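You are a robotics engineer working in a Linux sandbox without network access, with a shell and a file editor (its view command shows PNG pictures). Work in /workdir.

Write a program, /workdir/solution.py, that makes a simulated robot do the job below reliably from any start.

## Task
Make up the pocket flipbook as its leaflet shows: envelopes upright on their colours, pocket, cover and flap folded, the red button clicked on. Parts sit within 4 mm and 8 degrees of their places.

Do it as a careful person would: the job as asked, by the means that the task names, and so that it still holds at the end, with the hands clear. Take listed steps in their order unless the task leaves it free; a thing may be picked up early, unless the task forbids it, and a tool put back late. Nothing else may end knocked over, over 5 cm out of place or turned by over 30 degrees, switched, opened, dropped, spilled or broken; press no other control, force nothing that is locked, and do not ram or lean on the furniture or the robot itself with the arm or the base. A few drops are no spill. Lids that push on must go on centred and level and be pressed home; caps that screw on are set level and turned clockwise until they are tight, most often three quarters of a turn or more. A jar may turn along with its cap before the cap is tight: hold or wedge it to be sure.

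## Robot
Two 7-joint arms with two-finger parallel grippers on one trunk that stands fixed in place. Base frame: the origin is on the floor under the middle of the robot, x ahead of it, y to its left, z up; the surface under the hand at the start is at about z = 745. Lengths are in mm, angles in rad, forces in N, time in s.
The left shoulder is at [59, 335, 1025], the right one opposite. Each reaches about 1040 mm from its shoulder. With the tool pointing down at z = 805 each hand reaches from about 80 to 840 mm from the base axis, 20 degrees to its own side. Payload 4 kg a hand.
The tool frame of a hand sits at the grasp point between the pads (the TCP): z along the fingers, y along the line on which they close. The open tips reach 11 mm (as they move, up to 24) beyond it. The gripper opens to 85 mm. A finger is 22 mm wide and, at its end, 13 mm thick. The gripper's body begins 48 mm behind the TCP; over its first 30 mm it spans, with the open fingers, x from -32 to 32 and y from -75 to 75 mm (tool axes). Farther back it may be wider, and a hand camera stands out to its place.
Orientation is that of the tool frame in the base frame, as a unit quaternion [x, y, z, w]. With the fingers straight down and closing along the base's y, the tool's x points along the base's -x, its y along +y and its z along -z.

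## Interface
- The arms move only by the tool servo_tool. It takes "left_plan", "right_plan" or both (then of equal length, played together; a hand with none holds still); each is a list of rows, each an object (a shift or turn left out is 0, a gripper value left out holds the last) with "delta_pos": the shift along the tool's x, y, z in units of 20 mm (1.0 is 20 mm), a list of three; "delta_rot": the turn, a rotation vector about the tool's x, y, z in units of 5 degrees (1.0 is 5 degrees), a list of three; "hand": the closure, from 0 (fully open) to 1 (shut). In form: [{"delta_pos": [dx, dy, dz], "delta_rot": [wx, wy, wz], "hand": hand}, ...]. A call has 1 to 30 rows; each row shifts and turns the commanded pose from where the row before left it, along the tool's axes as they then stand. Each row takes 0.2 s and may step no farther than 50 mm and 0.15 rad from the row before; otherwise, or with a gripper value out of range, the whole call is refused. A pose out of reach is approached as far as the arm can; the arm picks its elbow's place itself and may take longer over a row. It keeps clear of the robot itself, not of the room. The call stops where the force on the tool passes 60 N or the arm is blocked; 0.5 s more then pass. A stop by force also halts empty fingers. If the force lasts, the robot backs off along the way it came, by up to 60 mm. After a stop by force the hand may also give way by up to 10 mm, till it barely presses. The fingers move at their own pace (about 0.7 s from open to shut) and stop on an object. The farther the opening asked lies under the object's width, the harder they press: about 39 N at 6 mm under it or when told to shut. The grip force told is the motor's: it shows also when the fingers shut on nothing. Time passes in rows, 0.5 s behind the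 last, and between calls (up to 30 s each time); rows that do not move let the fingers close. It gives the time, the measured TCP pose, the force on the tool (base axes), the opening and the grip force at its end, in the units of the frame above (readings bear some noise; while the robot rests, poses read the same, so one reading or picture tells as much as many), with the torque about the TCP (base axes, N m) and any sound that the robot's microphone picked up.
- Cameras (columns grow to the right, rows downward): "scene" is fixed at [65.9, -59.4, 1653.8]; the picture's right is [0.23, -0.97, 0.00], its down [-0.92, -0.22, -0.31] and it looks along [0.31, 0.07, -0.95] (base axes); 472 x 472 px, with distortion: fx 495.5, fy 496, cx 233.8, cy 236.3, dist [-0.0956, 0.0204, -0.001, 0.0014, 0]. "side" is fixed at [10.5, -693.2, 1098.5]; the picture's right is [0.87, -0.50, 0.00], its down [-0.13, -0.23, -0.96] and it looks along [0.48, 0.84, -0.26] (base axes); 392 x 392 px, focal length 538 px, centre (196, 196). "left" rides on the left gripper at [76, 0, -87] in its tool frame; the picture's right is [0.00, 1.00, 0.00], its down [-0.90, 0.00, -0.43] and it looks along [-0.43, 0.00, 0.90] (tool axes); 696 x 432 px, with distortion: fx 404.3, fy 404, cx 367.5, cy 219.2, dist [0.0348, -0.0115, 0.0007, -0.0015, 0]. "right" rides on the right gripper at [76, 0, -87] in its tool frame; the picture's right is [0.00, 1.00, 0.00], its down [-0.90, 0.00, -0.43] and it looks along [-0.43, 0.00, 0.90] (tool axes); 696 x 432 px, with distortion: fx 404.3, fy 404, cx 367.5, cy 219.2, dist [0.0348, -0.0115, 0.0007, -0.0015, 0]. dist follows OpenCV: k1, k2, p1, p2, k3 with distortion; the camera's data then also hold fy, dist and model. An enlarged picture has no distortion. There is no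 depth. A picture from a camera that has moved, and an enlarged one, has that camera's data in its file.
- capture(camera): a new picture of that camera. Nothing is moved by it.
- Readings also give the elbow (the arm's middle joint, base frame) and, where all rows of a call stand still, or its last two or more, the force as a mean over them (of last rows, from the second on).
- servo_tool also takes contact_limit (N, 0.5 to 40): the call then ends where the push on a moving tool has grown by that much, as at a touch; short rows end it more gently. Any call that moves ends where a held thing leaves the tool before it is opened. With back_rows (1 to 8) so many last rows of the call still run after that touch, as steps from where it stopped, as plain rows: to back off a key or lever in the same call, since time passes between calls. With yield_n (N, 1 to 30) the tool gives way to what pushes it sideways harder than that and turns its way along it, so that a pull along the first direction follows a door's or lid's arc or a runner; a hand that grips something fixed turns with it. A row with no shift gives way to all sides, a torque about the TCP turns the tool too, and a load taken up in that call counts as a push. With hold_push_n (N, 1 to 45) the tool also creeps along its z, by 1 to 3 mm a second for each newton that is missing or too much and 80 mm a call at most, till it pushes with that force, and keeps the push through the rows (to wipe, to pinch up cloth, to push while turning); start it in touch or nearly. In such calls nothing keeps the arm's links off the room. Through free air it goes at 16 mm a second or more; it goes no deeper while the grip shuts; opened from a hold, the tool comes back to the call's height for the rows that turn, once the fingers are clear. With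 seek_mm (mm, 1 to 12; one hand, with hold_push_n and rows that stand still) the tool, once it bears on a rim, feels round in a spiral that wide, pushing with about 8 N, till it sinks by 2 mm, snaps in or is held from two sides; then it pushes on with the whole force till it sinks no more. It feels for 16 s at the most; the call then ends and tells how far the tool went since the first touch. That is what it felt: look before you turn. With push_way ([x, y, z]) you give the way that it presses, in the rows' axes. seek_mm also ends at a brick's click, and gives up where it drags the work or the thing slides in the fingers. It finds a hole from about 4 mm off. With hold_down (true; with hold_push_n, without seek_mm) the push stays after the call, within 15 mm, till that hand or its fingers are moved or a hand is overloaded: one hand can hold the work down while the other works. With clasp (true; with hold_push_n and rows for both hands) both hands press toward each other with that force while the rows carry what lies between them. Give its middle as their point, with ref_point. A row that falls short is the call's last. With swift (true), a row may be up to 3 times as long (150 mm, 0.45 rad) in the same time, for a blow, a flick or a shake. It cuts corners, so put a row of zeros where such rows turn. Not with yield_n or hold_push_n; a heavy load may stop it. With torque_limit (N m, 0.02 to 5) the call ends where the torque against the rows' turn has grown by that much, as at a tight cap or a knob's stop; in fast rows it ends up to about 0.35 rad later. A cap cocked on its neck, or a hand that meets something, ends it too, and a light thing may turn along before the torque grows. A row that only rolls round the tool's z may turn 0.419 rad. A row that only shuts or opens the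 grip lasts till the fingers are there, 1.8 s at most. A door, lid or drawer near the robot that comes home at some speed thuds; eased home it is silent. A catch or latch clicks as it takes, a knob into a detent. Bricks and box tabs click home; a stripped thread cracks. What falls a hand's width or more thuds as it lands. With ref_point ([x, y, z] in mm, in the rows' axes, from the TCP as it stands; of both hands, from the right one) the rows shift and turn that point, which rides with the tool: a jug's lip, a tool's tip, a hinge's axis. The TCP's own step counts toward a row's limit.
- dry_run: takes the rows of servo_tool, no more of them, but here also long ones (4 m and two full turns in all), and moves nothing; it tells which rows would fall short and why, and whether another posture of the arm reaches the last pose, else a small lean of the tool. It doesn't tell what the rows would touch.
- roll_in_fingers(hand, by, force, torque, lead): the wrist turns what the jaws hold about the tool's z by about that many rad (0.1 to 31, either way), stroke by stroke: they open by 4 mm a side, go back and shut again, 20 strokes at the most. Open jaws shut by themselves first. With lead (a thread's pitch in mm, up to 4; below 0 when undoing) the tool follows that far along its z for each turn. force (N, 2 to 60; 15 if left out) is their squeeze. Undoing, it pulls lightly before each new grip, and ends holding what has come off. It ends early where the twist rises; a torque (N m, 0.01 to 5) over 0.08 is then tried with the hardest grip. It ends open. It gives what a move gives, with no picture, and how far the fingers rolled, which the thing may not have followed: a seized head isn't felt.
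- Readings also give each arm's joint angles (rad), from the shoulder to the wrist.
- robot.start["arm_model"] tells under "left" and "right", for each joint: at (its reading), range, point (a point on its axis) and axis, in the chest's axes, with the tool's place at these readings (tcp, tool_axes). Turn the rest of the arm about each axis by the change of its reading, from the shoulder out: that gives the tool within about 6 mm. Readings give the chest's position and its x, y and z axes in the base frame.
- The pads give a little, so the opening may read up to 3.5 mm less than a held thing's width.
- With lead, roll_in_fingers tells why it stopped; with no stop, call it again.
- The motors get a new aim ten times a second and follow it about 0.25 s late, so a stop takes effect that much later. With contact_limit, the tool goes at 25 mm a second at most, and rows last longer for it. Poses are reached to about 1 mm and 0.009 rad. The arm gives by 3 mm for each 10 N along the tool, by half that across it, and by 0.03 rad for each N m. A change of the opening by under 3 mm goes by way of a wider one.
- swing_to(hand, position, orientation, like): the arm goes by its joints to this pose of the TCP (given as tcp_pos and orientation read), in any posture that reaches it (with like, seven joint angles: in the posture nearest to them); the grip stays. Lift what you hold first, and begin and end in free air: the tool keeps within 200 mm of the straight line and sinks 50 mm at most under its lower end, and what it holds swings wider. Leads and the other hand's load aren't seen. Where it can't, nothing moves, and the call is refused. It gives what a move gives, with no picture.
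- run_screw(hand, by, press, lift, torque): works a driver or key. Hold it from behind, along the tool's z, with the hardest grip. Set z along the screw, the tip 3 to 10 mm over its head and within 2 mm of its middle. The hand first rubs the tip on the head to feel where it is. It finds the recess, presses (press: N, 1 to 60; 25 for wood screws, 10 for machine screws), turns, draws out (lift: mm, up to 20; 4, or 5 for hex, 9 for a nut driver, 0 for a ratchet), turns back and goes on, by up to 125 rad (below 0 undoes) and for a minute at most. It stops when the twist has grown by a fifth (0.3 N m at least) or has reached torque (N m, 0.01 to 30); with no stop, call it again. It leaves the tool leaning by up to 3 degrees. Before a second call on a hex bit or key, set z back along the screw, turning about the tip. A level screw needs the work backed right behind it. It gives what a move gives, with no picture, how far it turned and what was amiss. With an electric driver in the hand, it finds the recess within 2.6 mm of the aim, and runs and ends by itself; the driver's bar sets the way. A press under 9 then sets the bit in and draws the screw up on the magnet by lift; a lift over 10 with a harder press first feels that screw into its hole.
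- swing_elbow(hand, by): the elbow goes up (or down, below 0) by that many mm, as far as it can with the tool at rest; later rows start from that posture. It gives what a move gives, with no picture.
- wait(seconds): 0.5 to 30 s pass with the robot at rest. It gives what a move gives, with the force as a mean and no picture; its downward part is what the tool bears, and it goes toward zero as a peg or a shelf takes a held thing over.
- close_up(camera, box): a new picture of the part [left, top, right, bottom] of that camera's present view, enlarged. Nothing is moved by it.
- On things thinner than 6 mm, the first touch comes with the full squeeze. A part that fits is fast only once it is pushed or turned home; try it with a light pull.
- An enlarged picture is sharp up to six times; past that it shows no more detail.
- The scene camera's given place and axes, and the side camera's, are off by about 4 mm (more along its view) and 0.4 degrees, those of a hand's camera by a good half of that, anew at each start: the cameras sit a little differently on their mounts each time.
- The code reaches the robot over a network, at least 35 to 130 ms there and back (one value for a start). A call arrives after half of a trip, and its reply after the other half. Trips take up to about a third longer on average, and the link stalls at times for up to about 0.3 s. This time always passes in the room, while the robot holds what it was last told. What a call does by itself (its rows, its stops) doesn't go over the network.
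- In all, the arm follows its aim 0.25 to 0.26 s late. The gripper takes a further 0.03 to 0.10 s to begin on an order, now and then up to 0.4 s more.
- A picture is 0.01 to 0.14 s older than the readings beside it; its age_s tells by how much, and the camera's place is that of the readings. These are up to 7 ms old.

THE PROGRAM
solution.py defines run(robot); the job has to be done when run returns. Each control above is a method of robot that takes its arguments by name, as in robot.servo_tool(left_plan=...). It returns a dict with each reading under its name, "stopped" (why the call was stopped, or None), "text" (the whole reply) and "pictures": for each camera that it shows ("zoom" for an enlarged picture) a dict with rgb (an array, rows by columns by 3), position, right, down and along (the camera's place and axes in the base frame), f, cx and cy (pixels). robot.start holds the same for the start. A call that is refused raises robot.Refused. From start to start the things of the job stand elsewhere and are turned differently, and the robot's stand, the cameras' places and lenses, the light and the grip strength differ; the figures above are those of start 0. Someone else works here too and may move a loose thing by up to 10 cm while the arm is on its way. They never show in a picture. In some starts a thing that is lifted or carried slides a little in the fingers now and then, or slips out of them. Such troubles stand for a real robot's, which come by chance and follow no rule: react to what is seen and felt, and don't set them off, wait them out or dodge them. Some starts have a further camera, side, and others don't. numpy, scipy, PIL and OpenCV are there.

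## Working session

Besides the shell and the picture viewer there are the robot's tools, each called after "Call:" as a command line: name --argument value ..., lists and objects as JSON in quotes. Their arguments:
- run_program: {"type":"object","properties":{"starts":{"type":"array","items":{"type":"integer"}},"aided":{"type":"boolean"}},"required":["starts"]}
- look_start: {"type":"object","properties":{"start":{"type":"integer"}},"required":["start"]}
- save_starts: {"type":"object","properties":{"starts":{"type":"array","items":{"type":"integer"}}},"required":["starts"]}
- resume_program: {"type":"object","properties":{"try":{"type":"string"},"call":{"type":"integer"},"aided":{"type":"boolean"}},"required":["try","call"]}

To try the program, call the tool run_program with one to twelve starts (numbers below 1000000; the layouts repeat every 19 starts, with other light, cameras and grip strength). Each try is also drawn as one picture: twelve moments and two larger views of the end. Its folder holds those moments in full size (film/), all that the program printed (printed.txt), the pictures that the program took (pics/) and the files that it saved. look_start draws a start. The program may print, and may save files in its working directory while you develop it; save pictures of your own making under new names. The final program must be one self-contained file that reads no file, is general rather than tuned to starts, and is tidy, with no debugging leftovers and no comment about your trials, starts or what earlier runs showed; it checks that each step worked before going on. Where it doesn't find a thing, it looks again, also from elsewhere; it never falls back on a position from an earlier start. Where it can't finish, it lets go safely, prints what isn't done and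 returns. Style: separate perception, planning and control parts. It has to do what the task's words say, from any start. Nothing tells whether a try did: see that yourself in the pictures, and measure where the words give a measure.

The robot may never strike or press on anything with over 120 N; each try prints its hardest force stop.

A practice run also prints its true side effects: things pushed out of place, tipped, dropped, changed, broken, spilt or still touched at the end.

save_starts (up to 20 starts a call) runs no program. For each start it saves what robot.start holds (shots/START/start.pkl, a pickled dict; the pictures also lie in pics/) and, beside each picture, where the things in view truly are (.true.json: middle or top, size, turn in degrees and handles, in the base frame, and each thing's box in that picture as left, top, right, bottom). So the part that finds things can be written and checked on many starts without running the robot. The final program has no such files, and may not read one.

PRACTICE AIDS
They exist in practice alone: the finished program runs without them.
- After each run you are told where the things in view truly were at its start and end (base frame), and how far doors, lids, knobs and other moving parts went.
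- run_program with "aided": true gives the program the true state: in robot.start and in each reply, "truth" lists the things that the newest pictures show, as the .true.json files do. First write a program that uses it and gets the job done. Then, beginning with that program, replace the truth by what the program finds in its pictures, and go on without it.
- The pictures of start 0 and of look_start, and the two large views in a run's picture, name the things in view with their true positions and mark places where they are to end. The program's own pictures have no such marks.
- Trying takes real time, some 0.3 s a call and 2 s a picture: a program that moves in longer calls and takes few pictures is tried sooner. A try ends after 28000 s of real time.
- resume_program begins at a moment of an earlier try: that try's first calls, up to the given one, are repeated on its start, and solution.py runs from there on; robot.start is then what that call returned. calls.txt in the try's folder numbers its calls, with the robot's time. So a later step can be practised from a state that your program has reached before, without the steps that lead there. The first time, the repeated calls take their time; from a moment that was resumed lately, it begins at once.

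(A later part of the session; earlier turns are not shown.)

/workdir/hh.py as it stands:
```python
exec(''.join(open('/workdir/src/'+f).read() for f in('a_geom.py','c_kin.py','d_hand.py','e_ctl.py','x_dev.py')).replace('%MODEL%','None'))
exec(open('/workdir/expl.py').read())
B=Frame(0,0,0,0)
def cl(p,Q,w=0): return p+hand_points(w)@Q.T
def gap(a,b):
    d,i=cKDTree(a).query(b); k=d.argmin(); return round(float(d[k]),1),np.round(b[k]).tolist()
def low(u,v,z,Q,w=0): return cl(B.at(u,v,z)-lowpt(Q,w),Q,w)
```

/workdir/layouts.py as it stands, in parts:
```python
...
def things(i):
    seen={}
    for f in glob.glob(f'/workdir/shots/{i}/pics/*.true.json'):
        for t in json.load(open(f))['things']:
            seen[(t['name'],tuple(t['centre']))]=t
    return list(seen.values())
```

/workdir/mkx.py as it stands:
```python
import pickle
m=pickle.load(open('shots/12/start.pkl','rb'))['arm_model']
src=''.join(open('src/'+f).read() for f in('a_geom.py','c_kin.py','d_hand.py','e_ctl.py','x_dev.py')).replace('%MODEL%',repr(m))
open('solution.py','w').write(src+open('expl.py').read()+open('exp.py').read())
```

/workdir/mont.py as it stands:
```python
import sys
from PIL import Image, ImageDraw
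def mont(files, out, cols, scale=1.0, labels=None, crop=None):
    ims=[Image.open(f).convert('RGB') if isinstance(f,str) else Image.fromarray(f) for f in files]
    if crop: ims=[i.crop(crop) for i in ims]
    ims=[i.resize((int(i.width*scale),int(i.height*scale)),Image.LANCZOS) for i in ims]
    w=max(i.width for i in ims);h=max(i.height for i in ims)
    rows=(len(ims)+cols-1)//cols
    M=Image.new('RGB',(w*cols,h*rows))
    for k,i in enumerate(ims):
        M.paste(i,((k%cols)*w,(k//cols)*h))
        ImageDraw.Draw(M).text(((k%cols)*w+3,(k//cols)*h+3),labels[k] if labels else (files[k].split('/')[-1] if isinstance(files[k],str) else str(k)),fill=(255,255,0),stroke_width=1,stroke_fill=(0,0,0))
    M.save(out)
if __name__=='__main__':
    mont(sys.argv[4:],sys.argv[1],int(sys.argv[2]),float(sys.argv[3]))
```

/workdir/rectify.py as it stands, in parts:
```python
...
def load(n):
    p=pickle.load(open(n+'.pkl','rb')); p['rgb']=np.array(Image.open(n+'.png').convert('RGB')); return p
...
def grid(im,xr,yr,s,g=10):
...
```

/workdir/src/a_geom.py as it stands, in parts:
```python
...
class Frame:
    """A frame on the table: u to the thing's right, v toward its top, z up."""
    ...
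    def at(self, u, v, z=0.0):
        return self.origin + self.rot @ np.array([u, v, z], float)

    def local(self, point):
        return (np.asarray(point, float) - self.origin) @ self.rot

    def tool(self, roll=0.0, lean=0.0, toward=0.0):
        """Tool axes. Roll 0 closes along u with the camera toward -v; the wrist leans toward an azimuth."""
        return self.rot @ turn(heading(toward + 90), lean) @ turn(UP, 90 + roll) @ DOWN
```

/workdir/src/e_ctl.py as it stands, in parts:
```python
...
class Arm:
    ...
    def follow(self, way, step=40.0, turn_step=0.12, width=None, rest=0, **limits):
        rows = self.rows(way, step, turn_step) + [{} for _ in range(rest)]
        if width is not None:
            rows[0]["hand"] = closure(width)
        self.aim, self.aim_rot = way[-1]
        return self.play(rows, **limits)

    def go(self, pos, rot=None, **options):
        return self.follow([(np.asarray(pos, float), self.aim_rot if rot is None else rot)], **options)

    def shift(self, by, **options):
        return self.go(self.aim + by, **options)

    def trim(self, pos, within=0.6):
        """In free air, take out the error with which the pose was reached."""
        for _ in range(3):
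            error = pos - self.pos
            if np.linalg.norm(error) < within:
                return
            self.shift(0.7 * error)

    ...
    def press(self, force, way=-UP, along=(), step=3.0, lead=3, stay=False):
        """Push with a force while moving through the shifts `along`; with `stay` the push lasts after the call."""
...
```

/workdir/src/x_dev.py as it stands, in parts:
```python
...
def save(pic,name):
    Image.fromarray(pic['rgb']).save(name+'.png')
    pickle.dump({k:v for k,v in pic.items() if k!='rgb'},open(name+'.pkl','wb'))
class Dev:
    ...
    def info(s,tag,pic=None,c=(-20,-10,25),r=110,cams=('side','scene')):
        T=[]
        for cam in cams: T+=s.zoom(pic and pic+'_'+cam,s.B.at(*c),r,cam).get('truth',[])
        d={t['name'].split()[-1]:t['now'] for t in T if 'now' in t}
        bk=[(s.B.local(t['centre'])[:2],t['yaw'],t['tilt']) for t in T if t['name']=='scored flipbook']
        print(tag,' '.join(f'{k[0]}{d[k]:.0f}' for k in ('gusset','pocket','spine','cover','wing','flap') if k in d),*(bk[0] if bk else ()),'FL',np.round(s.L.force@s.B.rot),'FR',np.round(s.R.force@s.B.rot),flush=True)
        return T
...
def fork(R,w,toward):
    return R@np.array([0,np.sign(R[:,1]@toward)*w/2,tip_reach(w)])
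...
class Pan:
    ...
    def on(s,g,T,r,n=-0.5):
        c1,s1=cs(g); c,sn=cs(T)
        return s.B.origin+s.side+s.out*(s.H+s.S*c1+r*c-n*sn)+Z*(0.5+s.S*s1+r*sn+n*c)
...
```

Call:
resume_program --try "039_start12" --call 204 --aided true

```text
start 12: the program ran to its end; ended at 286 s after 36 calls; force stops 0; side effects: folio cover is still touched; picture: runs/041_start12/film.png
truly, at the start (base frame, mm): scored flipbook middle [481.0, -29.0, 755.0], turned -109.0 degrees; hook-backed envelope middle [483.0, 156.0, 759.0], turned -87.0 degrees; hook-backed envelope middle [431.0, -257.0, 759.0], turned -75.0 degrees; hook-backed envelope middle [514.0, -235.0, 759.0], turned -75.0 degrees; hook-backed envelope middle [397.0, 151.0, 759.0], turned -87.0 degrees; closure button middle [338.0, 53.0, 751.0], turned -123.0 degrees; snowy roof middle [472.0, 248.0, 775.0], turned -90.0 degrees; window wall middle [569.0, 280.0, 780.0], turned -90.0 degrees; tall fir half middle [631.0, 260.0, 797.0], turned -90.0 degrees; envelope rest middle [440.0, 153.0, 751.0], turned 3.0 degrees; gable wall middle [631.0, 344.0, 806.0], turned -90.0 degrees; scored flipbook cover middle [511.0, 60.0, 751.0], turned to 6.9 degrees (shut 90.0, open 0.0); short fir half middle [569.0, 364.0, 785.0], turned -90.0 degrees; battery tea light middle [370.0, 255.0, 763.0], turned -90.0 degrees; scored flipbook spine middle [496.0, 16.0, 746.0], turned to -0.0 degrees (shut 90.0, open 0.0); scored flipbook gusset middle [422.0, -9.0, 746.0], turned to -0.0 degrees (shut 90.0, open 0.0)
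truly, at the end (base frame, mm): scored flipbook middle [482.0, -32.0, 755.0], turned -111.0 degrees; hook-backed envelope middle [515.0, -42.0, 748.0], turned -111.0 degrees; hook-backed envelope middle [456.0, -19.0, 748.0], turned -111.0 degrees; closure button middle [338.0, 53.0, 751.0], turned -123.0 degrees; scored flipbook cover middle [485.0, -25.0, 774.0], turned to 65.7 degrees (shut 90.0, open 0.0); scored flipbook spine middle [498.0, 8.0, 750.0], turned to 86.2 degrees (shut 90.0, open 0.0); scored flipbook closure flap middle [465.0, -79.0, 768.0], turned to 72.7 degrees (shut 90.0, open 0.0); scored flipbook wing middle [465.0, -77.0, 748.0], turned to 25.7 degrees (shut 90.0, open 0.0); scored flipbook pocket middle [423.0, -21.0, 762.0], turned to 83.5 degrees (shut 90.0, open 0.0); scored flipbook gusset middle [424.0, -10.0, 747.0], turned to 25.0 degrees (shut 90.0, open 0.0); envelope rest middle [472.0, -246.0, 751.0], turned 15.0 degrees; envelope rest middle [440.0, 153.0, 751.0], turned 3.0 degrees; pocket flipbook leaflet middle [722.0, -27.0, 878.0], turned -99.0 degrees; snowy roof middle [472.0, 248.0, 775.0], turned -90.0 degrees; tall fir half middle [631.0, 260.0, 797.0], turned -90.0 degrees; window wall middle [569.0, 280.0, 780.0], turned -90.0 degrees
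truly, parts that move: scored flipbook cover turns from 90 (shut) to 0 (open) degrees: 6.9 at the start, 6.9 to 80.4 on the way, 65.7 at the end; scored flipbook spine turns from 90 (shut) to 0 (open) degrees: -0 at the start, -0 to 100 on the way, 86.2 at the end; scored flipbook gusset turns from 90 (shut) to 0 (open) degrees: -0 at the start, -0 to 45.8 on the way, 25 at the end; scored flipbook closure flap turns from 90 (shut) to 0 (open) degrees: 73.4 at the start, 72.7 to 126.1 on the way, 72.7 at the end; scored flipbook wing turns from 90 (shut) to 0 (open) degrees: 55.1 at the start, 25.7 to 55.1 on the way, 25.7 at the end; scored flipbook pocket turns from 90 (shut) to 0 (open) degrees: 131.9 at the start, 83.5 to 131.9 on the way, 83.5 at the end
False [ 38.2 -22.1  18.4]
arc (55, 140, 14.5) g46 p132 s100 c80 w49 f93 [-0.5  2.1] -109.0 0 FL [-1.  0. 12.] FR [0. 0. 1.]
False [ 38.4 -21.5  15.5]
arc (45, 152, 14.5) g46 p132 s100 c80 w39 f112 [-0.5  2.1] -109.0 0 FL [-1.  0. 12.] FR [-0.  1.  1.]
False [ 38.3 -22.3  13.1]
arc (40, 160, 14.5) g46 p132 s100 c80 w31 f126 [-0.5  2.1] -109.0 0 FL [-1.  0. 12.] FR [1. 0. 2.]
[ 37.3 -22.4  12.9]
drag g46 p132 s100 c80 w31 f126 [-1.4  1.7] -109.0 0 FL [-1.  0. 13.] FR [5. 1. 5.]
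[ 35.6 -22.5  12.8]
drag g46 p132 s100 c80 w32 f126 [-1.4  1.7] -109.0 0 FL [-3.  0. 13.] FR [ 7. -0.  5.]
[ 33.7 -22.4  13.2]
drag g46 p132 s100 c80 w35 f123 [-3.6  2. ] -110.0 0 FL [-5. -1. 13.] FR [ 7. -1.  6.]
[ 31.2 -22.7  14.2]
drag g46 p132 s100 c80 w43 f116 [-3.6  2. ] -110.0 0 FL [-4.  0. 13.] FR [8. 0. 7.]
[ 29.8 -22.8  14.9]
pressed g46 p132 s100 c80 w48 f112 [-4.6  1.7] -110.0 0 FL [-5.  1. 12.] FR [ 5. -1.  5.]
Rup g46 p132 s100 c80 w26 f73 [-3.6  2. ] -111.0 0 FL [-3.  0. 13.] FR [ 1.  0. -0.]
Lup g25 p84 s86 c66 w26 f73 [0.2 0.2] -111.0 0 FL [-1.  0.  0.] FR [1. 0. 0.]
later g25 p84 s86 c66 w26 f73 [ 0.5 -0.8] -111.0 0 FL [-1.  0.  0.] FR [1. 0. 0.]
```

```bash
cd /workdir
cat > exp.py <<'E'
def run(robot):
    B=Frame(482.9,-31.8,-108.6); d=Dev(robot,B); L,R=d.L,d.R; V=(25,-5,15)
    P=Pan(B,0,43,10.8,36,(0,-22,0))
    w=36; Q=B.tool(0,25,0); off=fork(Q,w,P.out)
    R.follow([(B.at(98,-22,30)-off,Q),(B.at(96,-22,10)-off,Q)],step=15,width=w); R.trim(B.at(96,-22,8)-off)
    R.go(B.at(90,-22,6)-off,step=4); print(B.local(R.pos+off))
    for seg in ([(0,14,24),(4,32,18),(10,48,13),(25,68,12),(45,88,12),(65,108,13),(85,125,14),(98,140,14.5)],[(75,148,14.5),(58,156,14.5)],[(48,160,14.5)]):
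        print(R.follow([(P.on(*s)-off,Q) for s in seg],step=2.5,contact_limit=6),B.local(R.pos+off)); d.info(f'arc {seg[-1]}',f'arc{seg[-1][1]}',V,50)
    for seg in ([(70,160,14.5)],[(85,160,14.5)],[(97,160,14.5)]):
        print(R.follow([(P.on(*s)-off,Q) for s in seg],step=1.5,contact_limit=8),B.local(R.pos+off)); d.info(f'drag {seg[-1]}',f'drag{seg[-1][0]}',V,50)
    R.press(5,lead=5); print(B.local(R.pos+off)); d.info('pressed','pressed',V,50)
    R.shift(20*Z,step=2); R.shift(20*Z+30*B.u); d.info('Rup','Rup',V,50)
    L.shift(25*Z,step=2); d.info('Lup','Lup',V,50)
    robot.wait(seconds=20); d.info('later','later',V,50)
E
python3 mkx.py
```

```text
(no output)
```

Call:
resume_program --try "038_start12" --call 179 --aided true

```text
start 12: the program ran to its end; ended at 274 s after 36 calls; force stops 0; side effects: folio cover is still touched; picture: runs/042_start12/film.png
truly, at the start (base frame, mm): scored flipbook middle [481.0, -29.0, 755.0], turned -109.0 degrees; hook-backed envelope middle [483.0, 156.0, 759.0], turned -87.0 degrees; hook-backed envelope middle [431.0, -257.0, 759.0], turned -75.0 degrees; hook-backed envelope middle [514.0, -235.0, 759.0], turned -75.0 degrees; hook-backed envelope middle [397.0, 151.0, 759.0], turned -87.0 degrees; closure button middle [338.0, 53.0, 751.0], turned -123.0 degrees; snowy roof middle [472.0, 248.0, 775.0], turned -90.0 degrees; window wall middle [569.0, 280.0, 780.0], turned -90.0 degrees; tall fir half middle [631.0, 260.0, 797.0], turned -90.0 degrees; envelope rest middle [440.0, 153.0, 751.0], turned 3.0 degrees; gable wall middle [631.0, 344.0, 806.0], turned -90.0 degrees; scored flipbook cover middle [511.0, 60.0, 751.0], turned to 6.9 degrees (shut 90.0, open 0.0);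 short fir half middle [569.0, 364.0, 785.0], turned -90.0 degrees; battery tea light middle [370.0, 255.0, 763.0], turned -90.0 degrees; scored flipbook spine middle [496.0, 16.0, 746.0], turned to -0.0 degrees (shut 90.0, open 0.0); scored flipbook gusset middle [422.0, -9.0, 746.0], turned to -0.0 degrees (shut 90.0, open 0.0)
truly, at the end (base frame, mm): scored flipbook middle [482.0, -33.0, 755.0], turned -110.0 degrees; hook-backed envelope middle [515.0, -42.0, 748.0], turned -110.0 degrees; hook-backed envelope middle [456.0, -21.0, 748.0], turned -110.0 degrees; closure button middle [338.0, 53.0, 751.0], turned -123.0 degrees; scored flipbook cover middle [485.0, -27.0, 774.0], turned to 67.0 degrees (shut 90.0, open 0.0); scored flipbook spine middle [497.0, 8.0, 750.0], turned to 85.5 degrees (shut 90.0, open 0.0); scored flipbook closure flap middle [466.0, -79.0, 772.0], turned to 35.7 degrees (shut 90.0, open 0.0); scored flipbook wing middle [467.0, -77.0, 750.0], turned to 55.3 degrees (shut 90.0, open 0.0); scored flipbook pocket middle [423.0, -24.0, 762.0], turned to 83.5 degrees (shut 90.0, open 0.0); scored flipbook gusset middle [424.0, -12.0, 747.0], turned to 24.9 degrees (shut 90.0, open 0.0); envelope rest middle [472.0, -246.0, 751.0], turned 15.0 degrees; envelope rest middle [440.0, 153.0, 751.0], turned 3.0 degrees; pocket flipbook leaflet middle [722.0, -27.0, 878.0], turned -99.0 degrees; snowy roof middle [472.0, 248.0, 775.0], turned -90.0 degrees; tall fir half middle [631.0, 260.0, 797.0], turned -90.0 degrees; window wall middle [569.0, 280.0, 780.0], turned -90.0 degrees
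truly, parts that move: scored flipbook cover turns from 90 (shut) to 0 (open) degrees: 6.9 at the start, 6.9 to 82.2 on the way, 67 at the end; scored flipbook spine turns from 90 (shut) to 0 (open) degrees: -0 at the start, -0 to 99.8 on the way, 85.5 at the end; scored flipbook gusset turns from 90 (shut) to 0 (open) degrees: -0 at the start, -0 to 45.8 on the way, 24.9 at the end; scored flipbook closure flap turns from 90 (shut) to 0 (open) degrees: 25.3 at the start, 25.3 to 65.3 on the way, 35.7 at the end; scored flipbook wing turns from 90 (shut) to 0 (open) degrees: 0.5 at the start, 0.5 to 96.7 on the way, 55.3 at the end; scored flipbook pocket turns from 90 (shut) to 0 (open) degrees: 132 at the start, 83.5 to 132 on the way, 83.5 at the end
[ 89.3 -21.4   5.3]
False [ 29.7 -21.4  20.5]
arc (98, 140, 14.5) g46 p132 s100 c80 w95 f50 [-0.5  2.1] -109.0 0 FL [-1.  0. 13.] FR [ 1. -1.  0.]
False [ 34.6 -21.3  16.4]
arc (58, 156, 14.5) g46 p132 s100 c80 w95 f55 [-0.5  2.1] -109.0 0 FL [-0.  0. 12.] FR [ 0. -0.  2.]
False [ 36.5 -20.7  14.6]
arc (48, 160, 14.5) g46 p132 s100 c80 w95 f58 [-0.5  2.1] -109.0 0 FL [-1. -1. 13.] FR [-0. -1.  4.]
False [ 34.5 -20.6  15.4]
drag (70, 160, 14.5) g46 p132 s100 c81 w95 f61 [-0.5  2.1] -109.0 0 FL [-1.  1. 13.] FR [ 3. -0.  2.]
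False [ 33.  -20.7  15.1]
drag (85, 160, 14.5) g46 p132 s99 c81 w96 f64 [-1.4  1.7] -109.0 0 FL [-1.  0. 12.] FR [ 5. -2.  2.]
False [ 31.5 -20.9  15.4]
drag (97, 160, 14.5) g46 p132 s98 c82 w96 f65 [-1.7  2.7] -109.0 0 FL [-2. -0. 13.] FR [ 6. -0.  2.]
[ 30.3 -20.6  15.2]
pressed g46 p132 s98 c82 w97 f65 [-2.7  2.4] -109.0 0 FL [-3. -0. 13.] FR [ 5. -1.  5.]
Rup g46 p132 s100 c80 w56 f36 [-1.7  2.7] -109.0 0 FL [-2. -1. 12.] FR [-0.  0.  0.]
Lup g25 p84 s86 c67 w55 f36 [ 1.4 -0.5] -110.0 0 FL [ 0.  1. -0.] FR [1. 1. 0.]
later g25 p84 s86 c67 w55 f36 [ 1.4 -0.5] -110.0 0 FL [ 0.  1. -0.] FR [1. 1. 0.]
```

```bash
cd /workdir
cat > t4.py <<'E'
exec(open('hh.py').read())
import itertools
Qf=B.tool(0,25,0); fk=cl(B.at(27,-22,15)-fork(Qf,36,B.u),Qf,36); tf=cKDTree(fk)
btn={}
for az in range(-90,1,15):
    for lean in (10,20,30):
        Q=B.tool(az+90,lean,az)
        btn[az,lean]=cKDTree(cl(B.at(20,0,11+5)-Q[:,2]*24,Q,18))
for (u,v),az,lean,dr in itertools.product(((13,34),(20,37)),(135,150,165,180),(32,40),(-25,0,25)):
    Q=B.tool(az+90+dr,lean,az); c=low(u,v,11.5,Q)
    far=np.linalg.norm(c-B.at(u,v,11.5),axis=1)>50
    g=sorted([(round(t.query(c[far])[0].min()),round(t.query(c[~far])[0].min()),k) for k,t in btn.items()],key=lambda x:-min(x[0],2.5*x[1]))
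    print(u,v,az,lean,dr,'z',round(c[far,2].min()),'fork',round(tf.query(c)[0].min()),[[x for x in g if x[2][1]==l][0] for l in(10,20,30)])
E
python3 t4.py
```

```text
13 34 135 32 -25 z 40 fork 24 [(2, 8, (-90, 10)), (14, 6, (-60, 20)), (23, 9, (-90, 30))]
13 34 135 32 0 z 41 fork 17 [(2, 9, (-75, 10)), (14, 6, (-60, 20)), (21, 9, (-75, 30))]
13 34 135 32 25 z 40 fork 1 [(4, 1, (-45, 10)), (10, 5, (-60, 20)), (10, 7, (-75, 30))]
13 34 135 40 -25 z 33 fork 32 [(12, 8, (-60, 10)), (28, 11, (-75, 20)), (36, 11, (-75, 30))]
13 34 135 40 0 z 34 fork 25 [(12, 5, (-45, 10)), (26, 8, (-60, 20)), (26, 11, (-75, 30))]
13 34 135 40 25 z 33 fork 4 [(10, 6, (-60, 10)), (19, 7, (-60, 20)), (21, 10, (-75, 30))]
13 34 150 32 -25 z 40 fork 16 [(2, 7, (-90, 10)), (9, 6, (-60, 20)), (24, 9, (-75, 30))]
13 34 150 32 0 z 41 fork 6 [(2, 6, (-75, 10)), (10, 6, (-60, 20)), (19, 6, (-60, 30))]
13 34 150 32 25 z 40 fork 1 [(5, 1, (-30, 10)), (6, 3, (-45, 20)), (16, 4, (-45, 30))]
13 34 150 40 -25 z 33 fork 23 [(8, 4, (-45, 10)), (21, 10, (-75, 20)), (28, 11, (-75, 30))]
13 34 150 40 0 z 34 fork 13 [(8, 4, (-45, 10)), (18, 8, (-60, 20)), (24, 8, (-60, 30))]
13 34 150 40 25 z 33 fork 1 [(3, 3, (-45, 10)), (15, 4, (-45, 20)), (17, 8, (-60, 30))]
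13 34 165 32 -25 z 40 fork 9 [(3, 1, (-30, 10)), (6, 5, (-45, 20)), (20, 7, (-60, 30))]
13 34 165 32 0 z 41 fork 1 [(4, 1, (-30, 10)), (6, 4, (-45, 20)), (15, 5, (-45, 30))]
13 34 165 32 25 z 40 fork 1 [(1, 3, (-75, 10)), (3, 1, (-30, 20)), (5, 4, (-45, 30))]
13 34 165 40 -25 z 33 fork 13 [(5, 8, (-75, 10)), (17, 8, (-60, 20)), (24, 9, (-60, 30))]
13 34 165 40 0 z 34 fork 4 [(5, 4, (-45, 10)), (14, 6, (-45, 20)), (20, 7, (-45, 30))]
13 34 165 40 25 z 33 fork 1 [(3, 1, (-30, 10)), (10, 1, (-30, 20)), (13, 7, (-45, 30))]
13 34 180 32 -25 z 40 fork 3 [(2, 3, (-60, 10)), (3, 7, (-60, 20)), (16, 5, (-45, 30))]
13 34 180 32 0 z 41 fork 1 [(2, 1, (0, 10)), (2, 3, (-45, 20)), (10, 1, (-30, 30))]
13 34 180 32 25 z 40 fork 1 [(1, 1, (-75, 10)), (2, 1, (0, 20)), (3, 1, (-30, 30))]
13 34 180 40 -25 z 33 fork 5 [(3, 5, (-45, 10)), (11, 6, (-45, 20)), (20, 6, (-45, 30))]
13 34 180 40 0 z 34 fork 1 [(4, 1, (0, 10)), (9, 2, (-30, 20)), (7, 6, (-45, 30))]
13 34 180 40 25 z 33 fork 1 [(2, 1, (-15, 10)), (3, 1, (0, 20)), (8, 2, (-30, 30))]
20 37 135 32 -25 z 40 fork 23 [(3, 11, (-90, 10)), (14, 6, (-60, 20)), (26, 12, (-90, 30))]
20 37 135 32 0 z 41 fork 14 [(2, 8, (-75, 10)), (13, 5, (-60, 20)), (22, 9, (-75, 30))]
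20 37 135 32 25 z 40 fork 1 [(6, 1, (-45, 10)), (9, 5, (-60, 20)), (18, 6, (-60, 30))]
20 37 135 40 -25 z 33 fork 34 [(11, 7, (-60, 10)), (28, 10, (-75, 20)), (30, 14, (-90, 30))]
20 37 135 40 0 z 34 fork 23 [(11, 7, (-60, 10)), (20, 10, (-75, 20)), (26, 11, (-75, 30))]
20 37 135 40 25 z 33 fork 3 [(5, 5, (-60, 10)), (18, 6, (-60, 20)), (20, 11, (-75, 30))]
20 37 150 32 -25 z 40 fork 18 [(3, 6, (-60, 10)), (9, 6, (-60, 20)), (23, 10, (-75, 30))]
20 37 150 32 0 z 41 fork 3 [(3, 6, (-60, 10)), (9, 7, (-60, 20)), (18, 7, (-60, 30))]
20 37 150 32 25 z 40 fork 1 [(2, 1, (-45, 10)), (4, 1, (-45, 20)), (7, 6, (-60, 30))]
20 37 150 40 -25 z 33 fork 26 [(6, 11, (-90, 10)), (20, 11, (-75, 20)), (26, 11, (-75, 30))]
20 37 150 40 0 z 34 fork 8 [(5, 7, (-60, 10)), (17, 9, (-60, 20)), (23, 9, (-60, 30))]
20 37 150 40 25 z 33 fork 2 [(3, 1, (-45, 10)), (12, 4, (-45, 20)), (16, 9, (-60, 30))]
20 37 165 32 -25 z 40 fork 11 [(2, 6, (-60, 10)), (5, 4, (-45, 20)), (19, 7, (-60, 30))]
20 37 165 32 0 z 41 fork 0 [(3, 1, (0, 10)), (3, 2, (-45, 20)), (12, 3, (-45, 30))]
20 37 165 32 25 z 40 fork 1 [(1, 2, (-90, 10)), (2, 1, (0, 20)), (6, 1, (-30, 30))]
20 37 165 40 -25 z 33 fork 15 [(4, 4, (-45, 10)), (14, 9, (-60, 20)), (23, 9, (-60, 30))]
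20 37 165 40 0 z 34 fork 1 [(4, 2, (-45, 10)), (11, 4, (-45, 20)), (18, 5, (-45, 30))]
20 37 165 40 25 z 33 fork 1 [(2, 1, (-30, 10)), (6, 2, (-30, 20)), (11, 5, (-45, 30))]
20 37 180 32 -25 z 40 fork 0 [(1, 3, (-60, 10)), (3, 2, (-15, 20)), (10, 5, (-45, 30))]
20 37 180 32 0 z 41 fork 1 [(1, 1, (-90, 10)), (3, 1, (-15, 20)), (7, 2, (-30, 30))]
20 37 180 32 25 z 40 fork 1 [(1, 1, (-45, 10)), (1, 4, (-90, 20)), (2, 7, (-90, 30))]
20 37 180 40 -25 z 33 fork 1 [(3, 1, (-30, 10)), (8, 3, (-45, 20)), (15, 5, (-45, 30))]
20 37 180 40 0 z 34 fork 1 [(2, 2, (-30, 10)), (3, 2, (0, 20)), (11, 3, (-30, 30))]
20 37 180 40 25 z 33 fork 1 [(1, 2, (-90, 10)), (2, 3, (-45, 20)), (3, 2, (-30, 30))]
```

```bash
cd /workdir; cat rectify.py | head -30; cat layouts.py | head -50; python3 -c "
import json
t=json.load(open('shots/12/pics/'+sorted(__import__('os').listdir('shots/12/pics'))[0].split('.')[0]+'.true.json'))
print(t if isinstance(t,dict) else t[:40])" | cut -c1-3000; ls shots/12/pics
```

```text
import numpy as np, pickle, cv2
from PIL import Image
from lib0 import *
def load(n):
    p=pickle.load(open(n+'.pkl','rb')); p['rgb']=np.array(Image.open(n+'.png').convert('RGB')); return p
def rect(pic,O,ex,ey,xr,yr,s):
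    xs=np.arange(xr[0],xr[1],1/s); ys=np.arange(yr[1],yr[0],-1/s)
    X,Y=np.meshgrid(xs,ys)
    P=O+X[...,None]*ex+Y[...,None]*ey
    uv=proj(pic,P.reshape(-1,3)).reshape(*X.shape,2).astype(np.float32)
    return cv2.remap(pic['rgb'],uv[...,0]-0.5,uv[...,1]-0.5,cv2.INTER_LINEAR)
def grid(im,xr,yr,s,g=10):
    im=im.copy()
    for x in np.arange(np.ceil(xr[0]/g)*g,xr[1],g):
        c=int((x-xr[0])*s); im[:,c]=im[:,c]*0.6+np.array([0,255,255])*0.4
        cv2.putText(im,str(int(x)),(c+1,10),0,0.33,(255,0,255),1)
    for y in np.arange(np.ceil(yr[0]/g)*g,yr[1],g):
        r=min(im.shape[0]-1,int((yr[1]-y)*s)); im[r]=im[r]*0.6+np.array([0,255,255])*0.4
        cv2.putText(im,str(int(y)),(1,r-1),0,0.33,(255,0,255),1)
    return im
import json,glob,numpy as np
def things(i):
    seen={}
    for f in glob.glob(f'/workdir/shots/{i}/pics/*.true.json'):
        for t in json.load(open(f))['things']:
            seen[(t['name'],tuple(t['centre']))]=t
    return list(seen.values())
{'time_s': 0.0, 'things': [{'name': 'scored flipbook', 'centre': [481.0, -29.0, 755.0], 'size': [86.0, 120.0, 19.0], 'yaw': -109.0, 'tilt': 0, 'foot_top_z': [745.0, 764.0], 'box': [-2, -10, 134, 181]}, {'name': 'hook-backed envelope', 'centre': [483.0, 156.0, 759.0], 'size': [62.0, 44.0, 3.0], 'yaw': -87.0, 'tilt': 0, 'foot_top_z': [758.0, 761.0], 'box': [263, 66, 353, 133]}, {'name': 'hook-backed envelope', 'centre': [431.0, -257.0, 759.0], 'size': [62.0, 44.0, 3.0], 'yaw': -75.0, 'tilt': 0, 'foot_top_z': [758.0, 761.0]}, {'name': 'hook-backed envelope', 'centre': [514.0, -235.0, 759.0], 'size': [62.0, 44.0, 3.0], 'yaw': -75.0, 'tilt': 0, 'foot_top_z': [758.0, 761.0]}, {'name': 'hook-backed envelope', 'centre': [397.0, 151.0, 759.0], 'size': [62.0, 44.0, 3.0], 'yaw': -87.0, 'tilt': 0, 'foot_top_z': [758.0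, 761.0], 'box': [250, -7, 345, 4]}, {'name': 'closure button', 'centre': [338.0, 53.0, 751.0], 'size': [18.0, 18.0, 12.0], 'yaw': -123.0, 'tilt': 0, 'foot_top_z': [745.0, 757.0]}, {'name': 'snowy roof', 'centre': [472.0, 248.0, 775.0], 'size': [76.0, 76.0, 61.0], 'yaw': -90.0, 'tilt': 0, 'foot_top_z': [745.0, 806.0], 'box': [381, 27, 490, 146]}, {'name': 'window wall', 'centre': [569.0, 280.0, 780.0], 'size': [55.0, 3.0, 58.0], 'yaw': -90.0, 'tilt': 0, 'foot_top_z': [751.0, 809.0], 'box': [431, 204, 517, 236]}, {'name': 'tall fir half', 'centre': [631.0, 260.0, 797.0], 'size': [54.0, 3.0, 92.0], 'yaw': -90.0, 'tilt': 0, 'foot_top_z': [751.0, 843.0], 'box': [405, 267, 463, 334]}, {'name': 'envelope rest', 'centre': [440.0, 153.0, 751.0], 'size': [150.0, 52.0, 13.0], 'yaw': 3.0, 'tilt': 0, 'foot_top_z': [745.0, 758.0], 'box': [263, 0, 349, 143]}, {'name': 'gable wall', 'centre': [631.0, 344.0, 806.0], 'size': [62.0, 3.0, 110.0], 'yaw': -90.0, 'tilt': 0, 'foot_top_z': [751.0, 861.0], 'box': [493, 267, 605, 339]}, {'name': 'scored flipbook cover', 'centre': [511.0, 60.0, 751.0], 'handles': [[503.0, 98.0, 755.0]], 'moves': 'turns', 'axis': [0.95, -0.32, 0.0], 'pivot': [498.0, 21.0, 746.0], 'now': 6.9, 'shut_open': [90.0, 0.0], 'box': [129, 34, 258, 218]}, {'name': 'short fir half', 'centre': [569.0, 364.0, 785.0], 'size': [54.0, 3.0, 68.0], 'yaw': -90.0, 'tilt': 0, 'foot_top_z': [751.0, 820.0], 'box': [532, 204, 616, 243]}, {'name': 'battery tea light', 'centre': [370.0, 255.0, 763.0], 'size': [38.0, 38.0, 36.0], 'yaw': -90.0, 'tilt': 0, 'foot_top_z': [745.0, 781.0]}, {'name': 'scored flipbook spine', 'centre': [496.0, 16.0, 746.0], 'moves': 'turns', 'axis': [0.95, -0.32, 0.0], 'pivot': [495.0, 12.0, 746.0], 'now': -0.0, 'shut_open': [90.0, 0.0], 'box': [118, 30, 147, 184]},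 {'name': 'scored flipbook gusset', 'centre': [422.0, -9.0, 746.0], 'moves': 'turns', 'axis': [0.32, 0.95, 0.0], 'pivot': [424.0, -9.0, 746.0], 'now': -0.0, 'shut_open': [90.0, 0.0], 'box': [20, -10, 128, 28]}]}
000_left.json
000_left.png
000_left.true.json
000_right.json
000_right.png
000_right.true.json
000_scene.json
000_scene.png
000_scene.true.json
000_side.json
000_side.png
000_side.true.json
```

```bash
cd /workdir; cat t3.py | head -40; python3 - <<'E'
import json,numpy as np
L=json.load(open('lay.json'))
print(type(L), L[0] if isinstance(L,list) else L['0'])
E
```

```text
exec(open('src/a_geom.py').read()+open('src/c_kin.py').read())
import pickle
from layouts import things
np.set_printoptions(precision=0,suppress=True,linewidth=190)
s=pickle.load(open(f'shots/12/start.pkl','rb'))
K={h:Kinematics(s['arm_model'][h],np.array(s['chest position'])) for h in('left','right')}
def ok(h,B,pts,roll,lean,az):
    Q=B.tool(roll,lean,az); k=K[h]
    return max(min(k.ease(k.posture(B.at(*p)-24*Q[:,2],Q,sw)) for p in pts) for sw in range(-20,91,10))
def mx(h,B,pts,roll,az):
    r=-1
    for l in range(0,56,5):
        if ok(h,B,pts,roll,l,az)>0.12: r=l
        elif r>=0: break
    return r
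import json
LAY={}
for i in range(19):
    T=things(i); g=lambda n:[t for t in T if t['name']==n]
    b=g('scored flipbook')[0]; B=Frame(*b['centre'][:2],b['yaw'])
    rests=sorted({(tuple(t['centre'][:2]),t['yaw']) for t in g('envelope rest')},key=lambda r:-r[0][1])
    bt=g('closure button'); lf=g('pocket flipbook leaflet')
    LAY[i]=dict(book=[*b['centre'][:2],b['yaw']],rests=[[*r[0],r[1]] for r in rests],button=bt[0]['centre'][:2] if bt else None,leaflet=[*lf[0]['centre'][:2],lf[0]['yaw']] if lf else None)
    print(i,LAY[i]['book'],'rests',[(B.local([*r[0],0])[:2],round(wrap(r[1]-b['yaw']-90))) for r in rests],'btn',B.local(bt[0]['centre'])[:2] if bt else None,'leaf',(B.local(lf[0]['centre'])[:2],round(wrap(lf[0]['yaw']-b['yaw']))) if lf else None,
      '| Lcov',mx('left',B,[(-138,30,4)],0,180),'Rpock',mx('right',B,[(29,-104,4)],90,-90),'Rflap',mx('right',B,[(92,-25,4)],0,0),'Rhold',mx('right',B,[(43,-45,4)],90,0),'Lhold',mx('left',B,[(-22,8,4)],-90,180))
json.dump(LAY,open('lay.json','w'))
<class 'dict'> {'book': [326.0, 0.0, -69.0], 'rests': [[407.0, 190.0, 7.0], [390.0, -194.0, 5.0]], 'button': [485.0, 4.0], 'leaflet': [636.0, 41.0, -89.0]}
```

```bash
cd /workdir; cat > top.py <<'E'
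exec(open('src/a_geom.py').read())
from layouts import things
import json
LAY=json.load(open('lay.json'))
S=0.52; W,H=int(760*S),int(620*S)
def px(p): return np.c_[(380-np.array(p)[:,1])*S,(830-np.array(p)[:,0])*S].astype(np.int32)
def rect(F,u0,u1,v0,v1): return px([F.at(u0,v0),F.at(u1,v0),F.at(u1,v1),F.at(u0,v1)])
ims=[]
for i in range(19):
    im=np.full((H,W,3),235,np.uint8); l=LAY[str(i)]; B=Frame(*l['book'])
    for t in things(i):
        if 'size' in t and t['name']!='scored flipbook':
            F=Frame(*t['centre'][:2],t['yaw']); a,b=t['size'][0]/2,t['size'][1]/2
            cv2.polylines(im,[rect(F,-a,a,-b,b)],True,(0,0,255) if 'button' in t['name'] else (90,90,90),2 if 'button' in t['name'] else 1)
    for r in((-43,43,-60,60),(-134.5,-43,-60,60),(43,88,-45,45),(-39,39,-98,-60)): cv2.polylines(im,[rect(B,*r)],True,(200,60,0),1)
    cv2.line(im,(0,int(600*S)),(W,int(600*S)),(0,150,0),1); cv2.rectangle(im,(0,0),(W-1,H-1),(0,0,0),1)
    cv2.putText(im,str(i),(4,18),0,0.6,(0,0,0),2); ims.append(im)
ims.append(ims[0]*0)
cv2.imwrite('view/a.png',np.vstack([np.hstack(ims[k:k+4]) for k in range(0,20,4)]))
E
python3 top.py
```

```text
(no output)
```

View /workdir/view/a.png

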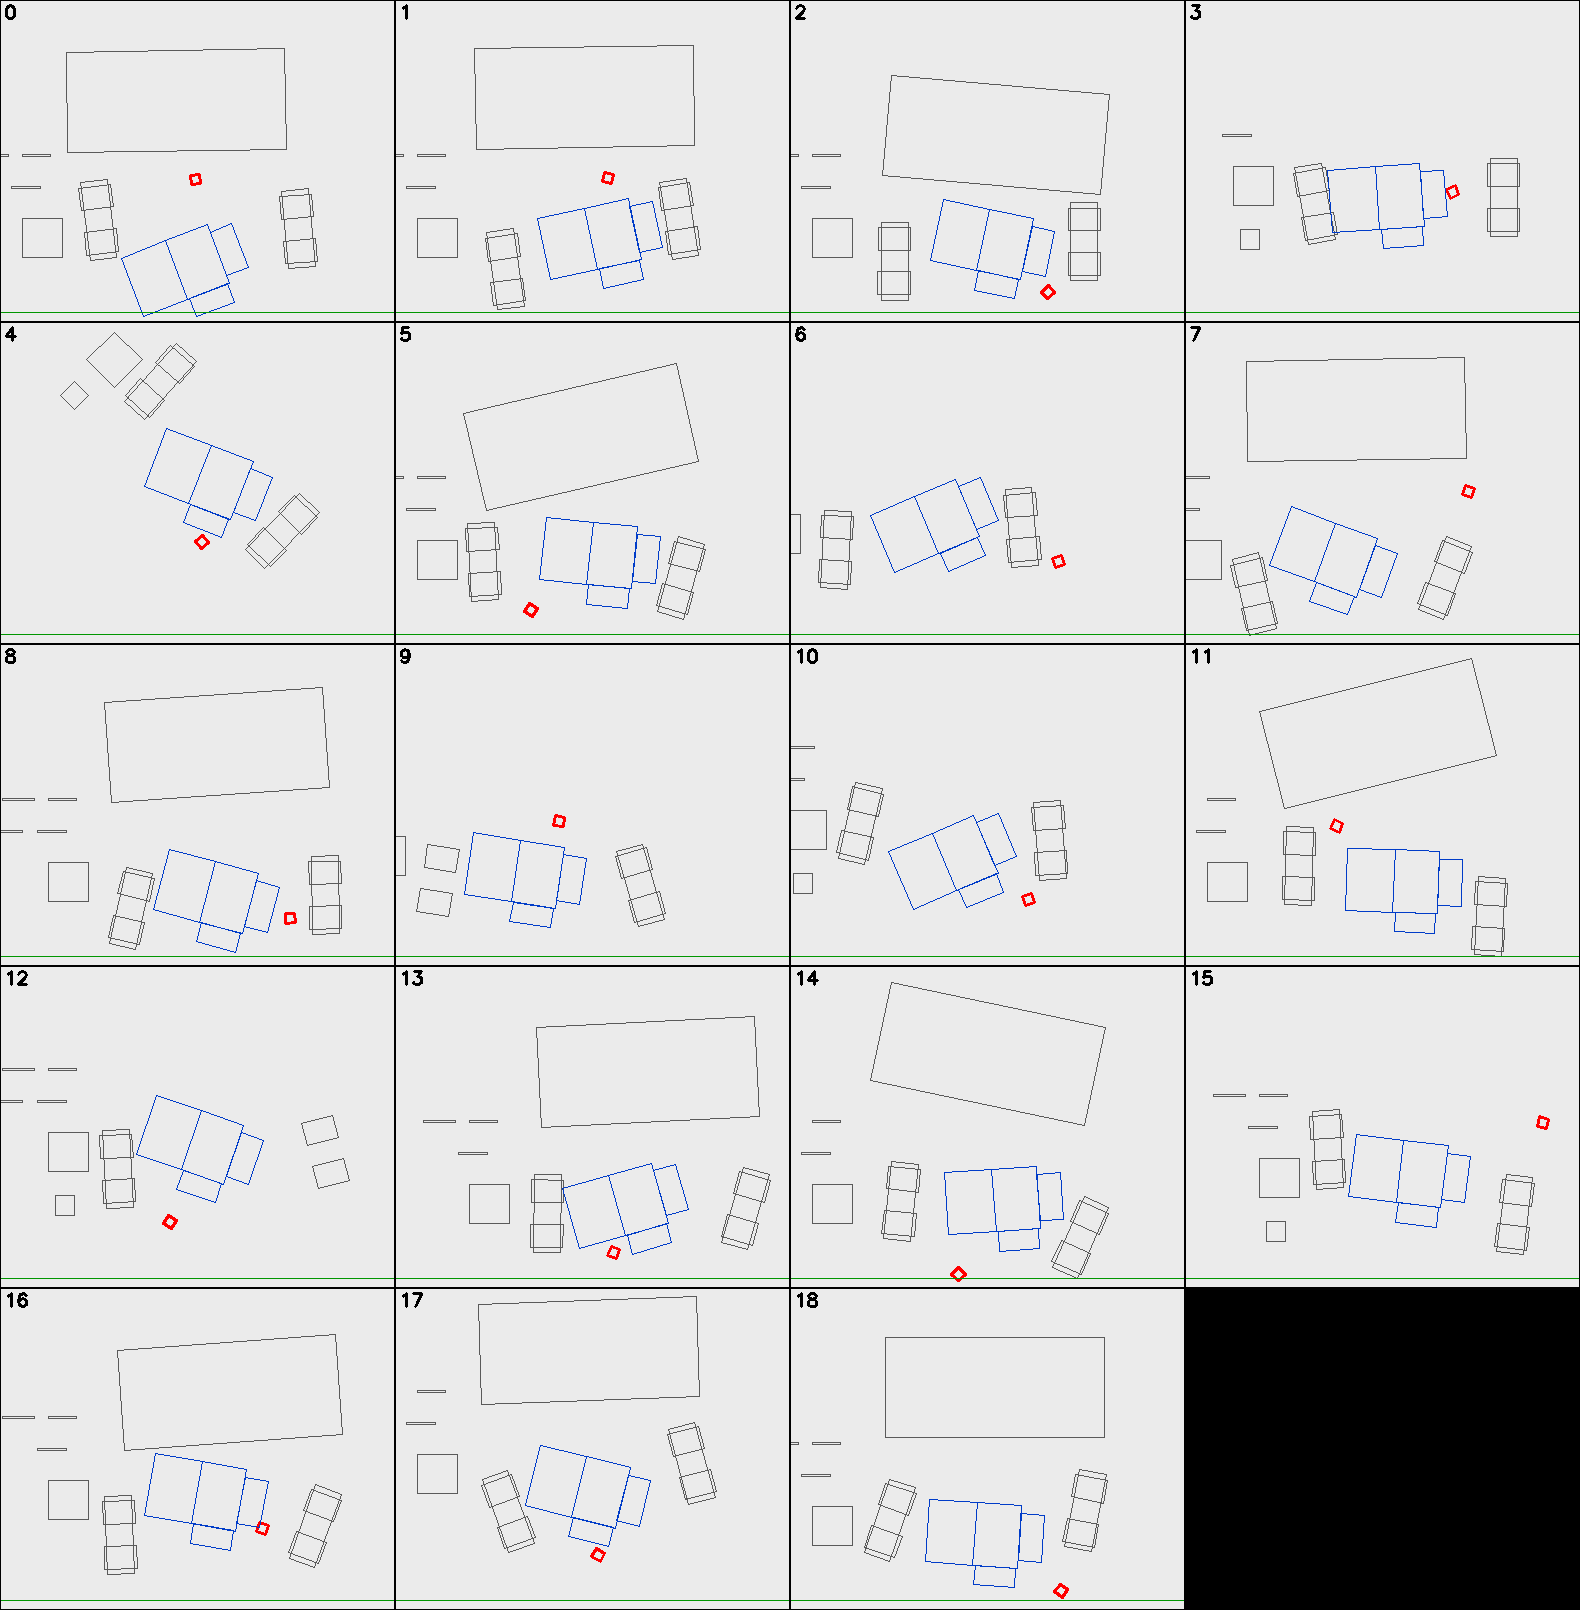

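```bash
cd /workdir; python3 - <<'E'
import pickle,numpy as np,cv2
s=pickle.load(open('shots/0/start.pkl','rb')); p=s['pictures']['scene']
print({k:v for k,v in p.items() if k!='rgb'})
def ray(c,r,z):
    K=np.array([[p['f'],0,p['cx']],[0,p['fy'],p['cy']],[0,0,1]])
    x,y=cv2.undistortPoints(np.array([[[c,r]]],float),K,np.array(p['dist']))[0,0]
    d=x*np.array(p['right'])+y*np.array(p['down'])+np.array(p['along']); o=np.array(p['position'])
    return np.round(o+d*(z-o[2])/d[2])
for c,r in((230,353),(178,457),(455,396),(20,345),(400,440)): print(c,r,[ray(c,r,z) for z in(650,745,1025)])
print(s['arm_model']['left']['point'])
E
python3 mont.py view/a.png 3 1 shots/0/pics/000_side.png shots/12/pics/000_side.png shots/16/pics/000_scene.png runs/042_start12/film/0*[05]_*.png 2>&1 | tail -1; ls runs/042_start12/film shots/16/pics
```

```text
{'position': array([  65.9,  -59.4, 1653.8]), 'right': array([ 0.2308, -0.973 ,  0.    ]), 'down': array([-0.9236, -0.2191, -0.3145]), 'along': array([ 0.306 ,  0.0726, -0.9493]), 'f': 495.5, 'cx': 233.8, 'cy': 236.3, 'fy': 496.0, 'dist': array([-0.0956,  0.0204, -0.001 ,  0.0014,  0.    ]), 'model': 'radial', 'age_s': 0.046}
230 353 [array([150., -32., 650.]), array([142., -34., 745.]), array([ 118.,  -42., 1025.])]
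178 457 [array([-63.,  19., 650.]), array([-51.,  11., 745.]), array([ -15.,  -10., 1025.])]
455 396 [array([ 167., -485.,  650.]), array([ 157., -444.,  745.]), array([ 129., -326., 1025.])]
20 345 [array([ 62., 387., 650.]), array([ 63., 345., 745.]), array([  64.,  220., 1025.])]
400 440 [array([  62., -388.,  650.]), array([  62., -357.,  745.]), array([  63., -266., 1025.])]
[[60.0, 330.0, -128.4], [59.3, 335.3, 0.0], [165.9, 355.5, 180.4], [270.4, 364.1, 362.9], [429.5, 242.5, 304.5], [511.7, 183.3, 273.7], [511.8, 183.0, 106.3]]
runs/042_start12/film:
00_225s.png
01_225s.png
02_236s.png
03_236s.png
04_236s.png
05_248s.png
06_248s.png
07_274s.png
08_274s.png
09_274s.png
10_274s.png
11_274s.png

shots/16/pics:
000_left.json
000_left.png
000_left.true.json
000_right.json
000_right.png
000_right.true.json
000_scene.json
000_scene.png
000_scene.true.json
000_side.json
000_side.png
000_side.true.json
```

View /workdir/view/a.png

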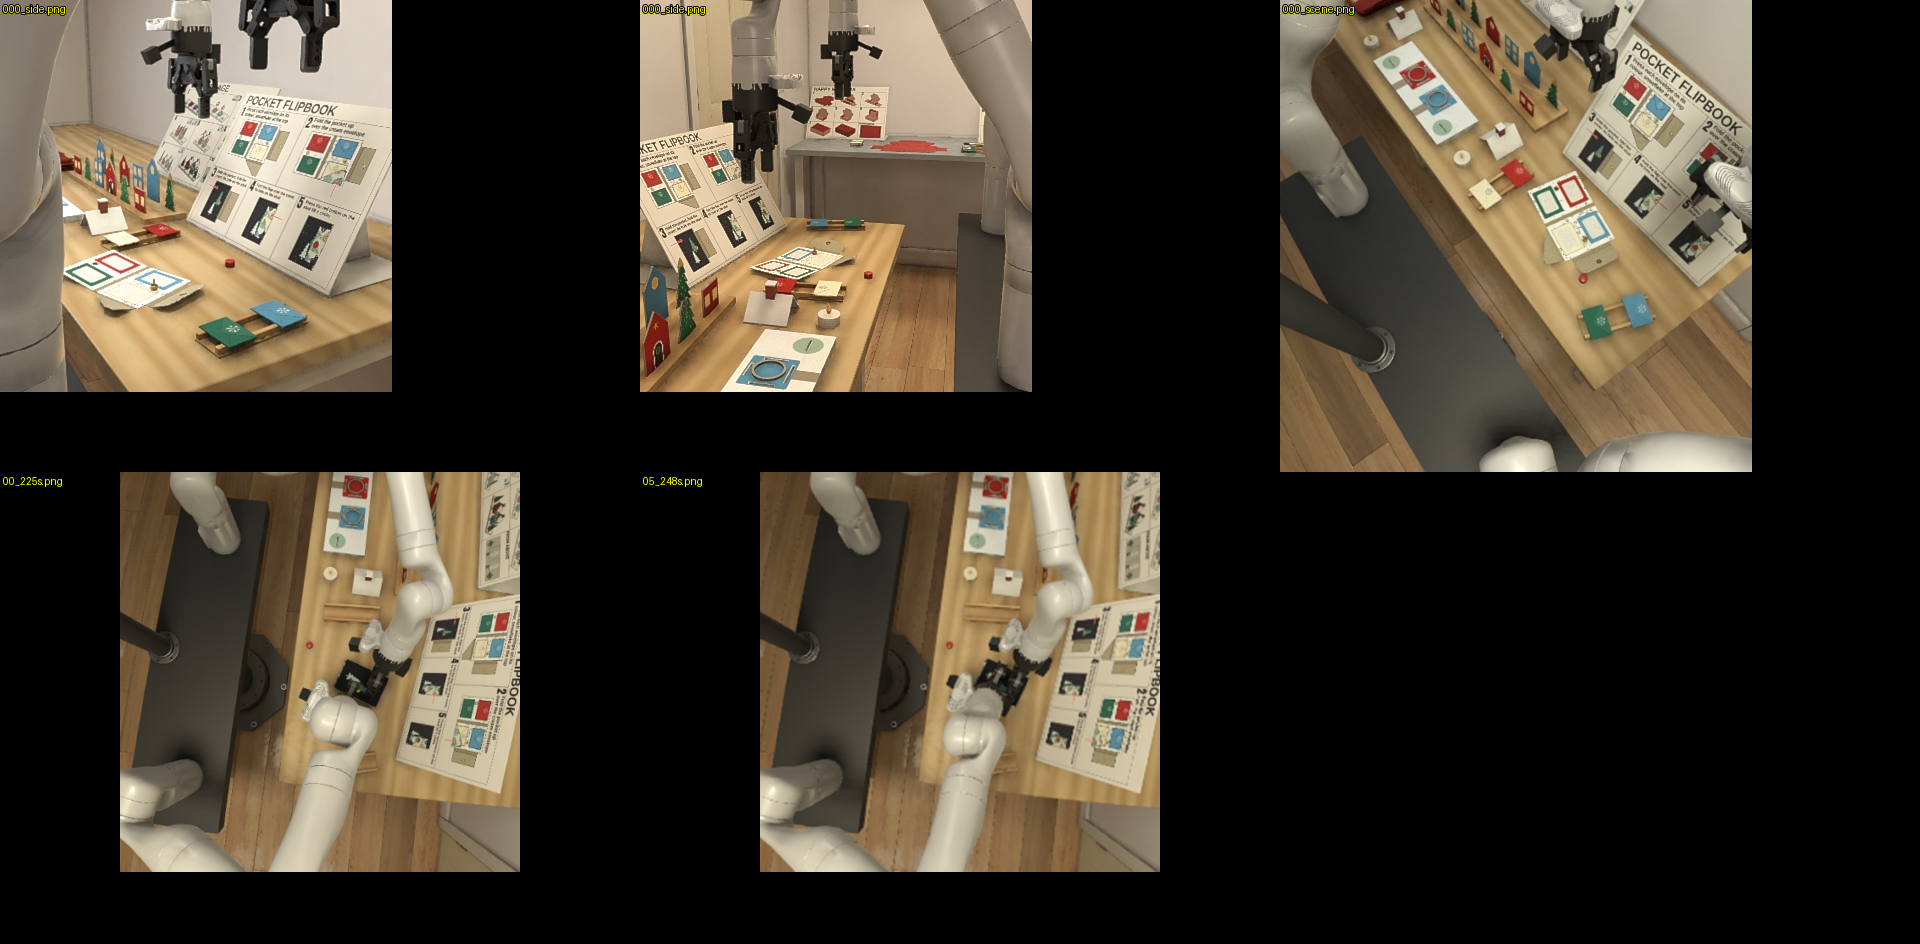

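```bash
cd /workdir
python3 - <<'E'
from rectify import *
import pickle
exec(open('src/a_geom.py').read())
s=pickle.load(open('shots/12/start.pkl','rb'))
ims=[]
p=load('runs/036_start12/lift_scene'); B=Frame(482,-29.4,-108.8)
a=rect(load('runs/036_start12/drag0_scene'),B.at(0,0,1),B.u,B.v,(-10,110),(-65,65),6)
b=rect(load('runs/040_start12/pressed_scene'),B.at(0,0,11),B.u,B.v,(-10,110),(-65,65),6)
Image.fromarray(np.hstack([grid(a,(-10,110),(-65,65),6),grid(b,(-10,110),(-65,65),6)])).save('view/a.png')
E
```

```text
(no output)
```

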